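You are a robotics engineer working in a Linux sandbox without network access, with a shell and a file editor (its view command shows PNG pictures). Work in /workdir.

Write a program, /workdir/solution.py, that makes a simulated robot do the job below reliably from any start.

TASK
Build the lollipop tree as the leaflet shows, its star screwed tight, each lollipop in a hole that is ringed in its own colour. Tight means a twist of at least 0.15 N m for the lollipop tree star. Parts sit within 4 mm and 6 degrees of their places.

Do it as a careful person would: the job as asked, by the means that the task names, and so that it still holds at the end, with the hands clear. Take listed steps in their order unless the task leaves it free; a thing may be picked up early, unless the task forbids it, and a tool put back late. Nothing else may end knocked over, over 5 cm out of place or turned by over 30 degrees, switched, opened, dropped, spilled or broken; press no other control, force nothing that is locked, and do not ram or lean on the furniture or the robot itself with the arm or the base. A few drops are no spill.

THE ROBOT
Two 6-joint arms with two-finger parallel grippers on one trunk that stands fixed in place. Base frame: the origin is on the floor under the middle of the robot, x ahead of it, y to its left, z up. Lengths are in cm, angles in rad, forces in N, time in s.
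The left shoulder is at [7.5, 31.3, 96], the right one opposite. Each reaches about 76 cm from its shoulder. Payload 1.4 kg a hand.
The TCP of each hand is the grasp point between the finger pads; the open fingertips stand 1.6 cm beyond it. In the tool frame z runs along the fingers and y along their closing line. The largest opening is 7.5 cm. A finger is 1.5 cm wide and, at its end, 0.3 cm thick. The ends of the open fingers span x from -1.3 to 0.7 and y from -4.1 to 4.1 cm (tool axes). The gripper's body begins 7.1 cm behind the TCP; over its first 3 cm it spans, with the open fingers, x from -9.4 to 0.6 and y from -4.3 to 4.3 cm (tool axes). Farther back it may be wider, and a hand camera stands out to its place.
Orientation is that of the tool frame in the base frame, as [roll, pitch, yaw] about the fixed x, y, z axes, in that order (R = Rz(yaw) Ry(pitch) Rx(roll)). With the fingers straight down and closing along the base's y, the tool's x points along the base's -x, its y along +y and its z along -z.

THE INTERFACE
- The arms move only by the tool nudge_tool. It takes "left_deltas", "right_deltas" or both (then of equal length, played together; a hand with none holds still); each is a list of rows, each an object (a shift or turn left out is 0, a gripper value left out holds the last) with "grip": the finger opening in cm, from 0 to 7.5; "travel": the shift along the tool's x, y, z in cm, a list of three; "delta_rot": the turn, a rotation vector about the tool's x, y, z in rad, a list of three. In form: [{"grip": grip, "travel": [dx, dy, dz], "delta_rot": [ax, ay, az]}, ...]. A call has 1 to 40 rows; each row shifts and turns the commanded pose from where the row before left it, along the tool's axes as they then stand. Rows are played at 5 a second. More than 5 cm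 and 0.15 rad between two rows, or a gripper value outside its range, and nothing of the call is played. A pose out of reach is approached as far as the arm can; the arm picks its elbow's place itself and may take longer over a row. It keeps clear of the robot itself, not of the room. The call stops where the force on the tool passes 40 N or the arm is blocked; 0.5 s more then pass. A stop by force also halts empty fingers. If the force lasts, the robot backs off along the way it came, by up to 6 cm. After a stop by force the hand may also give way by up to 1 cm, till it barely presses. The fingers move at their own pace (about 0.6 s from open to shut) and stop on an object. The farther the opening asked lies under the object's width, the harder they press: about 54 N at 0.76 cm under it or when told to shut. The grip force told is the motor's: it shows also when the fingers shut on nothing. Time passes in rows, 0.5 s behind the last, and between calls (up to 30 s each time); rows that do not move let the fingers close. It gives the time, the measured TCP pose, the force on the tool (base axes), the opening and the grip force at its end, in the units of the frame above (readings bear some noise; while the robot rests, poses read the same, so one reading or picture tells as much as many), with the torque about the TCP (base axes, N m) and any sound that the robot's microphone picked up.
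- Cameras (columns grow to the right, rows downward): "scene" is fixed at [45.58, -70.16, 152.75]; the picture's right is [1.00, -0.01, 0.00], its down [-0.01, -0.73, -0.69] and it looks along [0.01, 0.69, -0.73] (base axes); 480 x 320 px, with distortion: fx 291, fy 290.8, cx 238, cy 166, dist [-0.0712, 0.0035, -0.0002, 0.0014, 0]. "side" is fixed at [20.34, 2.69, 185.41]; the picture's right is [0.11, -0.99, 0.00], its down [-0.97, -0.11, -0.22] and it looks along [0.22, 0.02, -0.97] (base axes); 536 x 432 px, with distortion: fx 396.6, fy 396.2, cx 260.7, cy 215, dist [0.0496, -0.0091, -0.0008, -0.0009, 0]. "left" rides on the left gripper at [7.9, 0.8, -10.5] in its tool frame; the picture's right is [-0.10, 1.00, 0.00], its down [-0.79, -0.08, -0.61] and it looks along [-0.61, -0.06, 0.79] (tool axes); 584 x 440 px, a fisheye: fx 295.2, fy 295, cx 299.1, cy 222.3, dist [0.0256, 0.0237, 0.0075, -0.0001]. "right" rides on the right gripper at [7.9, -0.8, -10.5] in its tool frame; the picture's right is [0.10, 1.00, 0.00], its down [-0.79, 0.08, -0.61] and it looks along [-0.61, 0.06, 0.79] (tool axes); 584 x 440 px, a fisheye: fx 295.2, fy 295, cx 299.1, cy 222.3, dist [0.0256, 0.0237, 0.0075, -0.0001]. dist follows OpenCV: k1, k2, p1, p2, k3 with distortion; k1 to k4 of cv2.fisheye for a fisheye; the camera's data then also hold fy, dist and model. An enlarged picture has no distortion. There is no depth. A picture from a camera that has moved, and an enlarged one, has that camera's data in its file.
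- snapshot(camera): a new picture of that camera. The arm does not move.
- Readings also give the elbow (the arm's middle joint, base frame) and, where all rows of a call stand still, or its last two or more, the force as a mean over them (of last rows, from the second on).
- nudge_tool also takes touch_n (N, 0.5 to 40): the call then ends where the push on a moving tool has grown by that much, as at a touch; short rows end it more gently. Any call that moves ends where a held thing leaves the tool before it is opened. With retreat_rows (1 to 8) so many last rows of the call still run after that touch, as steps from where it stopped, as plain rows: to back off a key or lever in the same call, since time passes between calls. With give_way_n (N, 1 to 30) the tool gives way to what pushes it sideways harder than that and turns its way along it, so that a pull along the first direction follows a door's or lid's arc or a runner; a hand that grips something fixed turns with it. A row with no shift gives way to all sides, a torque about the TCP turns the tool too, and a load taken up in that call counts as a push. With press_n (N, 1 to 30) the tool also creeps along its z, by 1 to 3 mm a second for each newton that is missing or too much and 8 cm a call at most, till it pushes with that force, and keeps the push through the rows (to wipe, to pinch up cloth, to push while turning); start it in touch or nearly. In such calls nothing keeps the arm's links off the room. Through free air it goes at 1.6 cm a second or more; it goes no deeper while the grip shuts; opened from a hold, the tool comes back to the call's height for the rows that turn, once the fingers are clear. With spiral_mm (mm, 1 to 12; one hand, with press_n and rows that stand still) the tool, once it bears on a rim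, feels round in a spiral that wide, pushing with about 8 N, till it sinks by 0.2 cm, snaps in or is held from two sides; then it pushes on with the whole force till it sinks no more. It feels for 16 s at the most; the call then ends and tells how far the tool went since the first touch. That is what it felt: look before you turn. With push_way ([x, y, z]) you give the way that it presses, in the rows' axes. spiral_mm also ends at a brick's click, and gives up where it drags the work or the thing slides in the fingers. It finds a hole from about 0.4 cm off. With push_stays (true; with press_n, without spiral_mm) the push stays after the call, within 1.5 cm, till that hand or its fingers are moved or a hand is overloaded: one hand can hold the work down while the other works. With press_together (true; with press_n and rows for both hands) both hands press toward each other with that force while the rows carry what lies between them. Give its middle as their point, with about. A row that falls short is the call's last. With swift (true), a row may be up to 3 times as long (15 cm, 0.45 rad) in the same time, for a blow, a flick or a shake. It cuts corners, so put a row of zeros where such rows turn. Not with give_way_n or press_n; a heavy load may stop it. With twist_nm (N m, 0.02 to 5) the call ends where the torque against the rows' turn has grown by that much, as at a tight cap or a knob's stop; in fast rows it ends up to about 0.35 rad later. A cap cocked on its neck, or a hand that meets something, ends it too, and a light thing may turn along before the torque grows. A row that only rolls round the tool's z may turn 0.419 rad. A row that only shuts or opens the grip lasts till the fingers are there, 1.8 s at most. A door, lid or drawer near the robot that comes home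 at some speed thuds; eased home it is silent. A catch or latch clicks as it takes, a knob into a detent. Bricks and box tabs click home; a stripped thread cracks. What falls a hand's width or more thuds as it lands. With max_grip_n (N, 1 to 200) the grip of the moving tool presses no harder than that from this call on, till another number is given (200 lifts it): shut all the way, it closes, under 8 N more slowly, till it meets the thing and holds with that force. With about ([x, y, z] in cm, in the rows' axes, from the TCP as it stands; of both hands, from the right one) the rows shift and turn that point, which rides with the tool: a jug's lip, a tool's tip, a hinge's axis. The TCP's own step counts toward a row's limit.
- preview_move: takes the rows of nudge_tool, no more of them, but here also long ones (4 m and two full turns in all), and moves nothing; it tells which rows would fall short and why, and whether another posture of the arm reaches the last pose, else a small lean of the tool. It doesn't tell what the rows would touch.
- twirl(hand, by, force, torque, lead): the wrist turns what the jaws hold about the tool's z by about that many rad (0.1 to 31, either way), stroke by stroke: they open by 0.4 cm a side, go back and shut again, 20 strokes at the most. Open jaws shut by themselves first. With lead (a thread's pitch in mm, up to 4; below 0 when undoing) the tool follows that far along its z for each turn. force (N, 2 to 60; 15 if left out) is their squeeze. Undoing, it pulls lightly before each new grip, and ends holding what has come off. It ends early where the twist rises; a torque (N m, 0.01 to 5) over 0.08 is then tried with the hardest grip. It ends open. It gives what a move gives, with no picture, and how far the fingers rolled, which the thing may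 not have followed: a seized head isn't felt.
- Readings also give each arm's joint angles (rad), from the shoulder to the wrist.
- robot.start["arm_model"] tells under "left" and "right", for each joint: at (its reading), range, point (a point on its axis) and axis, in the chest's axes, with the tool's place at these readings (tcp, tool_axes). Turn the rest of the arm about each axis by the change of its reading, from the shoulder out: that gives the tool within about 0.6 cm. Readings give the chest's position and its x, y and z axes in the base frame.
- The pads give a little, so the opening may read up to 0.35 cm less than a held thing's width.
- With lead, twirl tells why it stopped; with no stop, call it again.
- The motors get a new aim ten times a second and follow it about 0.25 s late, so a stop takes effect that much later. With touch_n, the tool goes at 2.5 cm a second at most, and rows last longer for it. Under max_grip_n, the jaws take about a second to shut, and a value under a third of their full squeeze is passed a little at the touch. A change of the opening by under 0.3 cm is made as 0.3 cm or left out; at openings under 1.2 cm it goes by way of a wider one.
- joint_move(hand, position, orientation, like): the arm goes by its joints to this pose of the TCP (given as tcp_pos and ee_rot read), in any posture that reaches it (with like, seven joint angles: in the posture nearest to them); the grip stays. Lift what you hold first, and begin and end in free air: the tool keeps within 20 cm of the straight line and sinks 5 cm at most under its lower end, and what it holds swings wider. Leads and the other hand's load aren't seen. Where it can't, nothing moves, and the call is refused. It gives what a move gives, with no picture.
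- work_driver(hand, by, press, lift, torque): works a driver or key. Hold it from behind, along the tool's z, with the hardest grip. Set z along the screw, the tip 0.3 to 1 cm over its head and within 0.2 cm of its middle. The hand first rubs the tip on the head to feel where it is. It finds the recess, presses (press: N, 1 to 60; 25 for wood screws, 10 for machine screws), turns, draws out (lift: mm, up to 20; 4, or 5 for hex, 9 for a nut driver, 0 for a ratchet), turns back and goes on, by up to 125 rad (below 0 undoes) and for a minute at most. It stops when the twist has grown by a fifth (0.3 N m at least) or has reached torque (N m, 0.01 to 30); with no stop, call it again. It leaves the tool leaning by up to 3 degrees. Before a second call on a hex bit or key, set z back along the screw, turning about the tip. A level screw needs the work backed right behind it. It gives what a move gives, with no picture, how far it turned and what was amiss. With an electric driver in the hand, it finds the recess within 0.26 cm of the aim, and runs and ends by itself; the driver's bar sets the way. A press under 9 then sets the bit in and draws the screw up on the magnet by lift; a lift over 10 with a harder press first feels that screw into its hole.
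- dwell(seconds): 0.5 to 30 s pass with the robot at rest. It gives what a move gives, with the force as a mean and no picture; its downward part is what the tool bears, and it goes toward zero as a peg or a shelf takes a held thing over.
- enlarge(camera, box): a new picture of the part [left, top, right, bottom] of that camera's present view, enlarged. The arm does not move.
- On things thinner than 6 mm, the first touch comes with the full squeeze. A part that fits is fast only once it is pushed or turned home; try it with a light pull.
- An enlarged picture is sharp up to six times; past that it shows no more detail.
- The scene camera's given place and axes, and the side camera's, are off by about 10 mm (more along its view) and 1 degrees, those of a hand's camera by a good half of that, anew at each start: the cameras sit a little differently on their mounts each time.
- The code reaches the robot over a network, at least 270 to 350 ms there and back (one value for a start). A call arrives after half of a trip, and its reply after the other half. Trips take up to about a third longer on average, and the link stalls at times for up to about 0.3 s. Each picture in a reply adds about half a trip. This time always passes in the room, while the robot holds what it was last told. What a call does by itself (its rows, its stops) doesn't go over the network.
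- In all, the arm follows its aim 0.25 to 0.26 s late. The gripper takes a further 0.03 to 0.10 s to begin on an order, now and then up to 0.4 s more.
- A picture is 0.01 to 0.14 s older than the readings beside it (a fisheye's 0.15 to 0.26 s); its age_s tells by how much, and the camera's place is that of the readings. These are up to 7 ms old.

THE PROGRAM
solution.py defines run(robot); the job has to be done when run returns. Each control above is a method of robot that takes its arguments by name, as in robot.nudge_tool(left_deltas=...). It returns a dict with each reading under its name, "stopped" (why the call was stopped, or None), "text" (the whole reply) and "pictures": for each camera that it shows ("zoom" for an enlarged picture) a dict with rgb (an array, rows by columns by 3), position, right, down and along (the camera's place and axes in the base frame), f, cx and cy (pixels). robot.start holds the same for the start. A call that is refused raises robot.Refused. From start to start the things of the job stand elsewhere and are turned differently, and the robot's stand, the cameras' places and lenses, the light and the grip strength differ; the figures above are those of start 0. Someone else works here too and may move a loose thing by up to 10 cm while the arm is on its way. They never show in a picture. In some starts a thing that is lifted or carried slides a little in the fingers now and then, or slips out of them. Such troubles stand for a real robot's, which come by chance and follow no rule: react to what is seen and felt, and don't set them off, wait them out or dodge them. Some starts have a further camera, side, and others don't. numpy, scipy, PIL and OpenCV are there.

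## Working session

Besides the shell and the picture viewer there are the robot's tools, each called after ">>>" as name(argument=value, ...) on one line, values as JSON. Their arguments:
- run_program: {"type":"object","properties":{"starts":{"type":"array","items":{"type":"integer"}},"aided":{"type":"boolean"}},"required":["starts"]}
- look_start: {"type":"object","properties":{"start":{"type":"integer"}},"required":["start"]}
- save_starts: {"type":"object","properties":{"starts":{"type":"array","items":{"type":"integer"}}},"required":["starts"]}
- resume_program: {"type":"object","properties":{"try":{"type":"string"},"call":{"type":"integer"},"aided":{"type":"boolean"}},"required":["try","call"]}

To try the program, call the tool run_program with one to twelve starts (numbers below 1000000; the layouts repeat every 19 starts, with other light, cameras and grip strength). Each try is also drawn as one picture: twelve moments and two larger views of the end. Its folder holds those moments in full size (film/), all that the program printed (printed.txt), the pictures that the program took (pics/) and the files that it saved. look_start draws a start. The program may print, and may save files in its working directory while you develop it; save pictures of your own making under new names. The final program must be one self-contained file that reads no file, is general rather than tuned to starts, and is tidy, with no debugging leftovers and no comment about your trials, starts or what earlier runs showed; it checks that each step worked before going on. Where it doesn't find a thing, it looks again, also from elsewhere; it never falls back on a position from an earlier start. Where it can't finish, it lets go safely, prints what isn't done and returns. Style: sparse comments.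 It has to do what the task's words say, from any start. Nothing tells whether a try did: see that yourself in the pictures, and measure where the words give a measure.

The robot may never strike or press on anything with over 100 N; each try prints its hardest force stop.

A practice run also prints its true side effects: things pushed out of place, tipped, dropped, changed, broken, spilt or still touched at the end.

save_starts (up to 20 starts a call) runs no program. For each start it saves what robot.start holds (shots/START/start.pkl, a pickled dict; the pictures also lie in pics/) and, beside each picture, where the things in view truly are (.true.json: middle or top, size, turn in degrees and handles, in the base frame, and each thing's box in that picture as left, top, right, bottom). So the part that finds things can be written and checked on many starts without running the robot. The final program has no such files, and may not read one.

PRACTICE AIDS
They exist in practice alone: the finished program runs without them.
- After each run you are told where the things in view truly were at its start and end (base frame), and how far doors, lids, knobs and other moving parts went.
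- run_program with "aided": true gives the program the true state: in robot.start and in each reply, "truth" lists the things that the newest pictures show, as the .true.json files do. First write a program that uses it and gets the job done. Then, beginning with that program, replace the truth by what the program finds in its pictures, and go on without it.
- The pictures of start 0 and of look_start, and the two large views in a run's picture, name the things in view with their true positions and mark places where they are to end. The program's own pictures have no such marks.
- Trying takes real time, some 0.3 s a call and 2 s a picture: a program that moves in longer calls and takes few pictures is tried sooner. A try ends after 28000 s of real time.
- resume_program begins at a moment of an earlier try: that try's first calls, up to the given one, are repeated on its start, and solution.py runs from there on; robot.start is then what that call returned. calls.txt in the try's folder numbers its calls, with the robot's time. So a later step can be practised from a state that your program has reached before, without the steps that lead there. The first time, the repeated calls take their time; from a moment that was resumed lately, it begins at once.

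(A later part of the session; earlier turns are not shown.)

```bash
cd /workdir; ls; md5sum final_v1.py solution.py; ls runs | tail -20; wc -l final_v1.py
```

```text
a.png
b.png
balls0.pkl
balls1.pkl
build.sh
cal
conv.py
dev
dev_ctx10
dev_ctx11
dev_ctx12
dev_ctx4
dev_ctx6
dev_ctx7
dev_ctx8
dev_ctx9
drift.py
e.py
ed.py
ev2.py
final.py
final.sh
final_v1.py
kin.py
land.pkl
lg.sh
lib.py
lol.pkl
m0.png
m1.png
mkst.py
mont.py
mt.py
o0.txt
o1.txt
o2.txt
o3.txt
pics
pst.py
pushes.pkl
res.pkl
rings.pkl
runs
sh.py
shots
slide.pkl
sm.sh
solution.py
st
start0
stp.py
sv
t.py
t1.py
t10.py
t11.py
t12.py
t13.py
t14.py
t15.py
t16.py
t17.py
t18.py
t19.py
t2.py
t20.py
t21.py
t22.py
t23.py
t24.py
t3.py
t30.py
t31.py
t32.py
t33.py
t34.py
t35.py
t36.py
t37.py
t38.py
t39.py
t4.py
t40.py
t41.py
t42.py
t5.py
t6.py
t7.py
t8.py
t9.py
tl.py
cd8f300a853d24f41c3a8f829f470082  final_v1.py
15746583cb7d6cdaa49b24be7e0189c6  solution.py
063_start22
063_start25
063_start26
063_start27
063_start74
064_start31
064_start38
064_start39
064_start43
064_start47
064_start48
065_start42
065_start49
065_start51
065_start52
065_start53
065_start54
066_start42
066_start61
066_start80
2715 final_v1.py
```

```bash
cd /workdir; cp final_v1.py solution.py; ls runs/065_start42 runs/065_start49; cat dev/p7*.py
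```

```text
runs/065_start42:

runs/065_start49:


# ---------------------------------------------------------------- handling

SQUEEZE = {'lollipop': 200, 'trunk': 200, 'tier': 200, 'bead': 35, 'star': 35}
LEAN = {'lollipop': [PI / 2, 1.43, 1.43, 1.2, 0.95], 'trunk': [PI / 2], 'tier': [0], 'bead': [0, PI], 'star': [0, 1.79]}


class Hands(Planner):
    def sight(self, arm, thing, margin=2.2, more=np.zeros((0, 3))):
        return self.look(arm, np.r_[carry(thing.T, FILLING[thing.kind][:, :3]), more], margin)

    def screened(self, arm, thing):
        """Whether other things keep the arm's camera from seeing a lollipop."""
        points = thing.middle - np.outer([0, 5], axis(thing.T))
        return thing.kind == 'lollipop' and self.blindness(at(arm.T @ arm.eye)[None], points, thing)[0] > 0.8

    def side_view(self, arm, thing, eye, *details):
        """A picture of a thing from the other arm, which looks across the line of sight from an eye; or None."""
        other = self.other(arm)
        q = self.lookouts(other, thing.middle, 22, 48)
        if not len(q):
            return None
        eyes = at(other.fk(q) @ other.eye)
        across = unit(np.cross(axis(thing.T), thing.middle - eye))
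        shown = FILLING[thing.kind][slice(0, 9, 4) if thing.placed else slice(-5, None, 2), :3]
        hidden = self.blindness(eyes, carry(thing.T, shown), thing, arm.body(arm.q)[0])
        cost = 4 * hidden - 2 * np.abs(unit(eyes - thing.middle) @ across) + 0.03 * norm(eyes - thing.middle) + 0.15 * np.abs(q - other.q).max(1)
        view = self.sight(other, thing, *details) if self.reach(other, q[cost.argmin()], 7.5, polite=False) else None
        self.park(other)
        return view

    def spot(self, arm, thing, views, doubt=1.0):
        """Corrects a thing's pose from a new picture, which joins the views; False if it isn't there."""
        views.append(self.sight(arm, thing))
        pivot, sway = pose(MIDDLE[thing.kind] * Z), 0.1 if thing.holder else 0 if thing.upright else 0.04
        spread = doubt * np.array([0.25, 0.25, 0.25, 0.06, 0.06, 0.1 if SYMMETRY[thing.kind] < 5 else 1e-3])
        spread[3:] = 1e-3 if thing.kind == 'lollipop' else spread[3:]
        rolls = [0, 0.5, -0.5] if thing.kind == 'trunk' and len(views) == 1 else [0]
        T, quality = locate(views, thing, thing.T @ turn(Z, rolls), spread, pivot, sway)
        if quality < 0.4:
            views[:] = [self.sight(arm, thing)]
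            shifts = carry(frame(0 * Z, thing.middle - at(views[0].T)), circle(7, 0.8))
            turned = thing.T @ turn(Z, np.arange(0.4, PI, 0.4)) if thing.kind == 'star' else []
            T, quality = locate(views, thing, [T, *pose(shifts) @ thing.T, *turned], spread, pivot, sway)
        LOG('   spot', thing.name, at(T) - at(thing.T), np.degrees(rotvec(T @ inv(thing.T))), 'q', quality); SHOT(views[-1], 'spot', (thing.pieces, T))  #D
        coloured = thing.kind == 'lollipop' and Thing(thing.kind, T, thing.colour).showing(views[-1:])
        seen = quality > (0.22 if coloured else 0.35) and angle(axis(T), axis(thing.T)) < 0.45
        if seen:
            thing.T = T
        return seen or thing.placed and self.screened(arm, thing)

    def check_hold(self, arm, view=None, more=()):
        """Measures with either camera how the load sits in the hand; False if that stays in doubt."""
        thing = arm.load
        view = view or self.sight(arm, thing)
        # A hand's own camera looks along a stick that it holds, and may have the ball behind the fingers.
        along = view.arm is arm and arm.grasp.zone == 'stick' and not more
        if along and axis(inv(arm.hold))[0] < -0.6:
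            return False
        expected, pivot = thing.T, arm.hold @ pose(arm.grasp.point)
        spread = np.array([0.2, 0.1, 0.2, 0.08, 0.15, 0.08]) * (1 if view.arm is arm else [1.5, 3, 1.5, 1, 1, 1])
        spread[3:] = 1e-3 if arm.grasp.zone == 'ball' else spread[3:]
        T, quality = locate([view], thing, [expected], spread, pivot, 0 if along else 0.15, more)
        if quality <= 0.4:
            wide = self.sight(view.arm, thing, 5.5)
            swings = [0] if arm.grasp.zone == 'ball' else np.arange(-5, 6) * 0.22
            slid = pose(0.8 * np.array([Z, -Z, axis(T), -axis(T)])) @ expected
            other, better = locate([wide], thing, [*expected @ pivot @ turn(Y, swings) @ inv(pivot), *slid], spread, pivot, 0 if along else 0.6, more)
            if better > max(quality + 0.05, 0.45):
                T, quality, view = other, better, wide
        LOG('   hold', thing.name, view.arm.name, at(inv(arm.T) @ T), axis(inv(arm.T) @ T), 'moved', at(inv(arm.T) @ T) - at(inv(arm.hold)), np.degrees(angle(axis(T), axis(expected))), 'q', quality); SHOT(view, 'hold', (thing.pieces, T))  #D
        if quality > 0.22:
            thing.T, arm.hold = T, inv(T) @ arm.T
        elif more:
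            raise Lost(thing)
        return quality > 0.4

    def examine(self, arm, view):
        """Checks the hold with the help of the other camera, which looks from the side."""
        side = self.side_view(arm, arm.load, at(view.T), 4)
        SHOT(side, 'side', (arm.load.pieces, arm.load.T)) if side else 0  #D
        return bool(side) and self.check_hold(arm, view, [side])

    def take(self, arm, thing, grasp, G, opening, views):
        """Closes the hand, which stands back from the grasp, on the thing."""
        near = G @ pose(-2.5 * Z)
        roomy = self.clearance(arm, arm.ik(thing.T @ near), 4, [thing]) > 0.4
        arm.slide(arm.bias @ thing.T @ near, 6, width=max(opening, 4 * roomy))
        if not self.spot(arm, thing, views, 0.5) and not thing.holder:
            arm.back_off(BACK - 2.5)
            return False
        bias = arm.settle(thing.T @ near, grasp.point, 0.15, 3)
        arm.grip(opening)
        goal = thing.T @ G @ pose(0.2 * Z * (grasp.zone == 'stick' and not thing.upright and not thing.holder))
        arm.slide(bias @ goal, 3)
        if at(inv(goal) @ arm.T)[2] < -0.8:
            # A finger has landed on something.
            if thing.placed or thing.holder:
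                arm.back_off(BACK)
                return False
            asides = goal @ pose(0.45 * np.array([Y, -Y]))
            aside = asides[self.clearance(arm, arm.ik(asides), opening, [thing]).argmax()]
            LOG('   sidestep', at(inv(goal) @ arm.T), at(inv(goal) @ aside))  #D
            arm.slide(bias @ np.array([goal @ pose(-2.5 * Z), aside @ pose(-2.5 * Z), aside]), 3)
        arm.settle(goal, grasp.point, 0.12, 2)
        LOG('   take', arm.name, grasp.zone, 'off', at(inv(thing.T @ G) @ arm.T), np.degrees(rotvec(inv(thing.T @ G) @ arm.T)))  #D
        return self.close(arm, thing, grasp, G, opening)

    def close(self, arm, thing, grasp, G, opening):
        hold = G @ pose(at(inv(thing.T @ G) @ arm.T) * [1, 0, 1])
        width = arm.grip(0, SQUEEZE[thing.kind])
        LOG('   width', width, grasp.width, arm.robot.last[arm.name + '_finger_force'])  #D
        if not max(grasp.width - 0.45, EMPTY) < width < grasp.width + 0.35:
            arm.grip(max(opening, width + 0.4))
            arm.back_off(BACK)
            return False
        if thing.holder:
            thing.holder.load = None
        thing.holder, arm.load, arm.grasp, arm.hold, arm.held_width = arm, thing, grasp, hold, width
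        return True

    def let_go(self, arm, spare, back=5.0):
        if arm.load:
            arm.load.holder, arm.load = None, None
        arm.grip(max(arm.width + spare, 1.3))
        arm.back_off(back)

    def lift(self, arm):
        """Raises the load; a stick that binds in its hole is eased out, or else let go."""
        thing, start, level = arm.load, at(arm.T), at(arm.fk(arm.aim))[2]
        # The shoulder, which yields most, goes first, or the other joints would run ahead and wedge the stick.
        arm.play([arm.aim - [0, 0.035 if thing.kind == 'lollipop' and axis(thing.T)[2] > 0.9 else 0.012, 0, 0, 0, 0]], 0.2)
        aim = np.r_[at(arm.fk(arm.aim))[:2], level]
        height = max(self.floor + 1 - spheres(thing.T, FILLING[thing.kind])[:, 2].min(), 4)
        for _ in range(8):
            arm.shift_to(aim + height * Z)
            LOG('   lifted', at(arm.T) - start, at(arm.bias)) if axis(thing.T)[2] > 0.9 else 0  #D
            if at(arm.bias)[2] < 1.6:
                return
            astray = unit((at(arm.T) - start) * [1, 1, 0])
            for sway in 0 * Z, -astray, *carry(frame(0 * Z, Z, astray), circle(3, 0.7)):
                arm.shift_to(aim + sway + 2.6 * Z)
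                LOG('   bound', at(arm.T) - start, at(arm.bias), arm.force)  #D
                if at(arm.bias)[2] < 1.1:
                    break
        arm.shift_to(aim + (at(arm.T) - start) * Z)
        self.let_go(arm, 1.2)
        raise Lost(thing)

    def pick(self, thing, outlook):
        """Takes a thing and lifts it, unless it stands on the tree."""
        for arm in self.arms:
            if arm.load:
                self.set_aside(arm)
        for _ in range(4):
            cost, arm, grasp, G, opening = self.best_pick(thing, outlook)
            if cost >= NEVER:
                raise Trouble(f'the {thing.name} is out of reach')
            LOG('pick', thing.name, cost, arm.name, grasp.zone, at(thing.T), 'axis in tool', axis(inv(G)), opening, arm.robot.clock)  #D
            self.park(self.other(arm))
            planned, views = thing.T @ G, []
            if not self.reach(arm, arm.ik(planned @ pose(-BACK * Z)), 5.0):
                thing.failures.append(planned)
                continue
            if not self.spot(arm, thing, views):
                thing.failures.append(planned)
                if thing.placed:
                    continue
                raise Lost(thing)
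            if not differ(planned, thing.T @ G, 0.5, 0.1):
                thing.failures.append(planned)
                if self.take(arm, thing, grasp, G, opening, views):
                    if not thing.placed:
                        self.lift(arm)
                        self.check_hold(arm)
                    return
                if thing.placed:
                    break
        raise Trouble(f'the {thing.name} was missed')

    def hand_over(self, giver, q, grasp, G):
        thing, taker = giver.load, self.other(giver)
        LOG('hand over', thing.name, 'to', taker.name, grasp.zone, 'axis in tool', axis(inv(G)), at(giver.fk(q)), giver.robot.clock)  #D
        self.park(taker)
        self.go(giver, q)
        own = self.sight(giver, thing)
        self.check_hold(giver, own)
        planned = thing.T @ G
        if not self.reach(taker, taker.ik(planned @ pose(-BACK * Z)), 5.0, polite=False):
            return False
        views = [self.sight(taker, thing)]
        self.check_hold(giver, views[0], [own])
        if differ(planned, thing.T @ G, 1.3, 0.2) or not self.take(taker, thing, grasp, G, grasp.width + 1.6, views):
            return False
        self.let_go(giver, 1.2)
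        self.check_hold(taker, more=[self.sight(giver, thing)])
        self.park(giver)
        return True

    def set_aside(self, arm, outlook=None):
        """Lays the load on a free part of the mat, if an outlook is given where it is best taken up again."""
        thing, count = arm.load, 12000
        corner, filling = np.r_[self.mat_size - 4.5, 0], FILLING[thing.kind]
        rolls = self.random.choice(spins(SYMMETRY[thing.kind]), count)
        P = turn(Z, self.random.uniform(-PI, PI, count)) @ turn(X, self.random.choice(LEAN[thing.kind], count)) @ rolls
        lowest = (carry(P, filling[:, :3])[..., 2] - filling[:, 3]).min(1)
        height = self.random.choice([0, 0, 0, 0.5, 1.2], count)
        P = self.mat @ pose(self.random.uniform(-corner, corner, (count, 3)) + (0.15 + height - lowest)[:, None] * Z) @ P
        possible = (strain(arm.ik(P @ arm.hold)) < 2) & (axis(P @ arm.hold)[:, 2] < -0.2)
        P, height = P[possible], height[possible]
        balls = spheres(P, filling)
        room = np.minimum(gaps(balls, [s for s in self.solids() if s not in self.fixtures[:2]]).min(1),
                          (self.mat_size - np.abs(carry(inv(self.mat), balls[..., :3])[..., :2])).min((1, 2)) - 1)
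        stages = [(0 * Z, back, arm.width + 1) for back in (0, 2.5, 5)] + [(4 * Z, 0, arm.width)]
        fall = (at(P)[:, 2] - self.floor - 1.6).clip(0) if thing.kind == 'lollipop' else 2 * height
        cost = self.trial(arm, P @ arm.hold, stages, [thing], 0.3) + pinch(room / 3) + 0.02 * norm(at(P) - at(thing.T)) + 4 * fall
        # A lollipop rolls round its tip, so that has to be well away from the table's edges.
        inset = (carry(inv(self.mat), at(P) - TIP * axis(P))[:, :2] + self.mat_size).min(1)
        cost += (thing.kind == 'lollipop') * np.minimum(0.5 + fall, 2) * (13 - inset).clip(0)
        best = np.argsort(cost)[:min(8, (cost < NEVER).sum())]
        for k in best if outlook else ():
            cost[k] += min(self.best_pick(Thing(thing.kind, P[k], thing.colour), outlook)[0], 50)
        self.park(self.other(arm))
        for k in sorted(best, key=cost.__getitem__):
            LOG('set aside', thing.name, at(P[k]), axis(P[k]), cost[k])  #D
            if self.reach(arm, arm.ik(pose(4 * Z) @ P[k] @ arm.hold)):
                arm.slide(arm.bias @ P[k] @ arm.hold, 3)
                thing.failures = []
                self.let_go(arm, 1.0)
                if fall[k] > 0.5:
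                    raise Lost(thing)
                return
        raise Trouble(f'there is no room for the {thing.name}')

    def best_setting(self, arm, place):
        """Cost and tool pose for setting the load in its place as it is held."""
        T, cost = (a[0, :, 0] for a in self.settings(arm, arm.load, [arm.hold], arm.width, [place]))
        cost = cost + 0.1 * np.nan_to_num(np.abs(arm.ik(T) - arm.q).max(-1))
        poor = arm.grasp.zone == 'ball' and (blind(arm.hold) or at(inv(arm.hold))[2] > 1.35)
        return cost.min() + 20 * poor, T[np.argmin(cost)]

    def bring(self, thing, place, outlook):
        """Gets the thing into a hand that can set it in its place; gives the tool's pose there."""
        least, misses = min(cost.min() for cost in outlook.values()), 0
        for step in range(9):
            if not thing.holder:
                self.pick(thing, outlook)
            arm = thing.holder
            cost, T = self.best_setting(arm, place)
            LOG('setting', cost, arm.grasp.finish, 'least', least)  #D
            if 1.5 * cost + arm.grasp.finish < least + 7 + 2 * (step - misses):
                return T
            meeting = self.best_meeting(arm, outlook, least + REGRASP)
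            if not meeting:
                self.set_aside(arm, outlook)
            elif not self.hand_over(arm, *meeting):
                LOG('TROUBLE hand-over missed')  #D
                misses += 1
                if misses == 3:
                    raise Lost(thing)
        raise Trouble(f'the {thing.name} cannot be turned the right way')
```

```bash
cd /workdir; ls dev; cat dev/p8.py; cat dev/e12.py
```

```text
dbg.py
e1.py
e10.py
e11.py
e12.py
e2.py
e3.py
e4.py
e5.py
e6.py
e7.py
e8.py
e9.py
p1.py
p2.py
p2a.py
p2b.py
p2c.py
p3.py
p4.py
p5.py
p6.py
p7.py
p8.py
p8a.py
p8b.py
p9.py
x0.py
x1.py


# ---------------------------------------------------------------- joining

def radial(mouth):
    """The frame of a mouth on the tree, with x pointing away from the trunk."""
    return pose(mouth) @ turn(Z, np.arctan2(mouth[1], mouth[0]))


class Joint:
    """Leads an arm's load to a mouth: a hole's rim or a peg's top, with z up."""

    def __init__(self, arm, mouth):
        self.arm, self.thing = arm, arm.load
        self.entry = pose(ENTRY[self.thing.kind] * Z)
        self.bias = at(arm.bias)
        self.face(mouth)

    def face(self, mouth):
        M = inv(mouth) @ self.thing.T
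        yaw = np.arctan2(M[1, 0] - M[0, 1], M[0, 0] + M[1, 1])
        self.hole, self.mouth = mouth, mouth @ turn(Z, yaw - wrap(yaw, PI / 2) * (SYMMETRY[self.thing.kind] == 4))

    @property
    def tip(self):
        return at(inv(self.mouth) @ self.thing.T @ self.entry)

    def tool(self, point, tilt=0 * Z):
        return self.mouth @ pose(point) @ turn(tilt) @ inv(self.entry) @ self.arm.hold

    def move(self, point, tilt=0 * Z, speed=2.5, **options):
        self.arm.slide(pose(self.bias) @ self.tool(point, tilt), speed, **options)
        LOG('      to', np.array(point), 'tip', self.tip, 'tilt', np.degrees(rotvec(inv(self.mouth) @ self.thing.T)), 'F', self.arm.force)  #D
        return self.tip

    def trace(self, points, tilt=0 * Z):
        self.arm.slide([pose(self.bias) @ self.tool(point, tilt) for point in points], 1.5)
        LOG('      trace', np.array(points[-1]), 'tip', self.tip, 'tilt', np.degrees(rotvec(inv(self.mouth) @ self.thing.T)), 'F', self.arm.force)  #D
        return self.tip

    def correct(self, miss, share):
        self.bias = self.bias - share * self.mouth[:3, :3] @ miss

    def hover(self, point, tilt=0 * Z, within=0.12, tries=3):
        for _ in range(tries):
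            miss = self.move(point, tilt) - point
            if norm(miss[:2]) < within and abs(miss[2]) < 0.25:
                break
            self.correct(miss, 0.6)

    def drop_in(self, offset):
        """Tries to slip the load's tip in by lowering it straight."""
        for _ in range(2):
            self.hover(offset + 0.35 * Z)
            if self.trace([offset - 0.75 * Z, offset - 0.75 * Z + 0.55 * self.down])[2] < -0.42:
                return True
            self.move(offset + 1.2 * Z)
        return False

    def dip(self, corner):
        return np.cross(Z, unit(corner)) * (0.18 if self.thing.kind == 'trunk' else -0.15)

    def corner_in(self, corner, offset):
        """Dips one corner of a square joint in, slides it home along the diagonal and straightens up."""
        tilt = self.dip(corner)
        self.hover(offset - 0.25 * corner + 0.85 * Z, tilt, 0.15, 2)
        self.move(offset - 0.25 * corner - 0.5 * Z, tilt, 1.5)
        self.move(offset + 0.45 * corner - 0.7 * Z, tilt, 1.2)
        self.move(offset + 0.1 * corner - 1.2 * Z, speed=1.5)
        return self.tip[2] < -0.55

    def push_home(self):
        """Pushes the load down, rocking it if it sticks; beside its place it would go deeper."""
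        depth = SUNK[self.thing.kind]
        for tilt in [0 * Z, *circle(4, 0.035), 0 * Z]:
            tip = self.move(-(depth + 0.9) * Z, tilt)
            if tip[2] < 0.4 - depth:
                self.move([*tip[:2], tip[2] - 0.2])
                return tip[2] > -0.5 - depth
        return False

    @property
    def down(self):
        """The way to aim for a straight push down, as the arm yields mostly at its shoulder."""
        out = (at(self.mouth) - self.arm.shoulder) @ self.mouth[:3, :3]
        return -Z + out * [1, 1, 0] * out[2] / norm(out[:2]) ** 2

    def feel_in(self, random):
        """Presses a stick's tip into its hole; where it misses, drags it lightly across."""
        self.hover(0.3 * Z, tries=2)
        hole, path = 0 * Z, [0 * Z]
        for k in range(5):
            tip = self.trace(path + list(hole + circle(4, 0.15) + np.linspace(0.4, 1.0, 4)[:, None] * self.down))
            if tip[2] < -0.4:
                return True
            hole, path = random.normal(0, 0.04 * k, 3) * [1, 1, 0], []
            way = unit((hole - tip) * [1, 1, 0])
            for pull in 0.4, 0.7, 1.0:
                if tip[2] > -0.2 and (hole - tip) @ way > 0.03:
                    self.correct(Z * (tip[2] > 0.1), 0.2)
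                    tip = self.trace([hole + 0.3 * self.down, hole + pull * way + 0.3 * self.down])
        return False

    def sink(self):
        """Lowers a stick till it bears on its hole's bottom; beside the hole it would go deeper."""
        bottom, path = -SUNK['lollipop'] * Z, []
        for press, least in (0.9, 1.35), (1.2, 1.25):
            depth = -self.trace([*path, bottom, bottom + press * self.down])[2]
            if depth > least:
                self.trace([bottom + 0.2 * self.down])
                return depth < 2.05
            path = list(circle(4, 0.3, -2))
        return False


class Fitter(Hands):
    def marks(self, upper):
        """What can be seen of the tree's base or of its upper part, in the base's frame."""
        if not upper:
            return ring_pieces(BASE_HOLES, self.ring_colours)
        return ring_pieces(TIER_HOLES + BODY * Z, ['pink'] * 4) + [('steel', tube(0.3, ROD - 0.9, ROD, 12))]

    def tree_view(self, arm, thing, mouth, upper, radius=9.5, before=None):
        """A picture of a thing and the marks around a mouth; from the other arm if this one sees them poorly."""
        near = np.array([points.mean(0) for _, points in self.marks(upper)])
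        near = carry(self.base, near[norm((near - mouth)[:, :2]) < radius])
        eye = at(arm.T @ arm.eye)
        flat = unit(eye - (thing.middle if thing.placed else near.mean(0)))[2] < 0.3
        side = (flat or self.screened(arm, thing)) and self.side_view(arm, thing, at(before.T) if before else eye, 1.5, near)
        return side or self.sight(arm, thing, 1.5, near)

    def tree_in(self, view, mouth, upper, doubt=1):
        """The tree's pose as a view shows it around a mouth, and how well."""
        spread = doubt * np.array([0.25, 0.25, 0.12, 0.025, 0.025, 0.05] if upper else [0.25, 0.25, 0.12, 0.008, 0.008, 0.015])
        attempt = lambda shift: fit([view], self.marks(upper), pose(shift) @ self.base, spread, pivot=pose(mouth * [1, 1, 0]))
        first = attempt(0 * Z)
        tree, quality = first if first[1] > 0.45 else max(first, *map(attempt, circle(6, 0.7)), key=lambda result: result[1])
        LOG('   tree', carry(tree, [mouth])[0] - carry(self.base, [mouth])[0], np.degrees(rotvec(tree @ inv(self.base))), 'q', quality)  #D
        return tree, quality

    def watch(self, arm, views, mouth, upper):
        """Measures the hold from pictures taken by the other arm, each of them placed by the tree's marks."""
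        thing = arm.load
        for view in views:
            view.T = self.base @ inv(self.tree_in(view, mouth, upper)[0]) @ view.T
        T, quality = locate(views, thing, [thing.T], [0.3] * 3 + [1e-3 if thing.kind == 'lollipop' else 0.04] * 3, pose(), 0.15)
        LOG('   watch', at(T) - at(thing.T), np.degrees(axis(T) - axis(thing.T)), quality, [unit(at(v.T) - at(T)) for v in views])  #D
        for k, view in enumerate(views): SHOT(view, f'watch{k}', (thing.pieces + [('white', tube(STICK, -TIP, -NECK, 24))] * (thing.kind == 'lollipop'), T), (self.marks(upper), self.base))  #D
        if quality > 0.22:
            thing.T, arm.hold = T, inv(T) @ arm.T

    def line_up(self, joint, mouth, height, doubtful=False):
        """Hovers over a mouth, given in the base's frame, and measures both the load and the tree; gives the change at the tip."""
        arm, upper = joint.arm, mouth[2] > 0 and joint.thing.kind != 'tier'
        point = height * Z
        if joint.thing.kind == 'lollipop':
            # The white tip shows best against the far side of the coloured ring.
            eye = at(inv(joint.mouth) @ joint.tool(point) @ arm.eye)
            behind = -0.85 * unit(eye * [1, 1, 0])
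            point = behind + (eye - behind) * height / eye[2]
        joint.move(point, speed=4)
        view = self.tree_view(arm, joint.thing, mouth, upper)
        before, tip = arm.hold, joint.tip
        if view.arm is not arm:
            self.watch(arm, [self.tree_view(arm, joint.thing, mouth, upper, before=view), view], mouth, upper)
        elif not self.check_hold(arm, view) or doubtful:
            self.examine(arm, view)
        if norm(rotvec(inv(before) @ arm.hold)) > 0.2:
            raise Trouble(f'the {joint.thing.name} has turned in the hand')
        tree, quality = self.tree_in(view, mouth, upper)
        SHOT(view, 'tree', (self.marks(upper), tree), (arm.load.pieces, arm.load.T))  #D
        if quality < 0.2:
            raise Shifted('the tree is not where it was')
        joint.face(tree @ radial(mouth))
        return norm(joint.tip - tip)

    def enter(self, joint, mouth, offset, doubtful):
        """Tries once to push the load home."""
        arm, kind = joint.arm, joint.thing.kind
        lead = (ROD - SHAFT) * (kind == 'tier')
        if self.line_up(joint, mouth, lead + 0.9, doubtful) > 0.35:
            self.line_up(joint, mouth, lead + 0.9)
        if kind == 'lollipop':
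            return joint.feel_in(self.random) and joint.sink()
        if SYMMETRY[kind] == 4:
            if lead:
                joint.hover((lead + 0.5) * Z)
            corners = brick([-1, 1], [-1, 1], [0])
            tools = np.array([joint.tool(0 * Z, joint.dip(corner)) for corner in corners])
            cost = self.trial(arm, tools, [(0 * Z, 0, arm.width), (Z, 0, arm.width)], [joint.thing])
            entered = joint.corner_in(corners[np.argmin(cost + self.random.uniform(0, 0.5, 4))], offset)
        else:
            entered = joint.drop_in(offset)
        return entered and (kind == 'star' or joint.push_home())

    def seat(self, arm, mouth, T):
        """Joins the load, still held, to the tree; T is the tool's pose when it is home."""
        thing = arm.load
        self.park(self.other(arm))
        self.go(arm, arm.ik(pose(RISE[thing.kind] * Z) @ T))
        joint = Joint(arm, self.base @ radial(mouth))
        ahead = unit(at(inv(self.base @ pose(mouth)) @ T @ arm.eye) * [1, 1, 0])
        try:
            for k, offset in enumerate(0.2 * np.array([0 * Z, 0 * Z, *self.random.permutation([ahead, -ahead]), *np.cross([Z, -Z], ahead)])):
                if self.enter(joint, mouth, offset, k % 2 and thing.kind == 'lollipop'):
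                    return joint
            raise Trouble(f'the {thing.name} does not go in')
        except Trouble:
            arm.retreat(max(RISE[thing.kind] - SUNK[thing.kind] - joint.tip[2], 0.5) * Z)
            raise

    def leave(self, joint):
        """Lets go of a part that is home and sees that it stays there."""
        arm, thing = joint.arm, joint.thing
        self.let_go(arm, 0.8)
        thing.T = home = joint.mouth @ pose(-(SUNK[thing.kind] + ENTRY[thing.kind]) * Z)
        seen = self.spot(arm, thing, [], 2)
        off = thing.middle - carry(home, [MIDDLE[thing.kind] * Z])[0]
        LOG('   left', off, axis(thing.T), TRUTH(arm.robot, thing), arm.robot.clock)  #D
        if not seen or norm(off) > 1.3:
            raise Lost(thing)


def run(robot):
    robot = Spy(robot)
    job = Job(robot)
    job.survey()
    job.slots = [Slot('trunk', 0 * Z)]
    for _ in range(2):
        if job.fill(job.slots[0]): break
        LOG('TRUTH', [(x['name'], x['centre'], x['tilt']) for x in robot.truth if 'trunk' in x['name']])
    job.withdraw()
```

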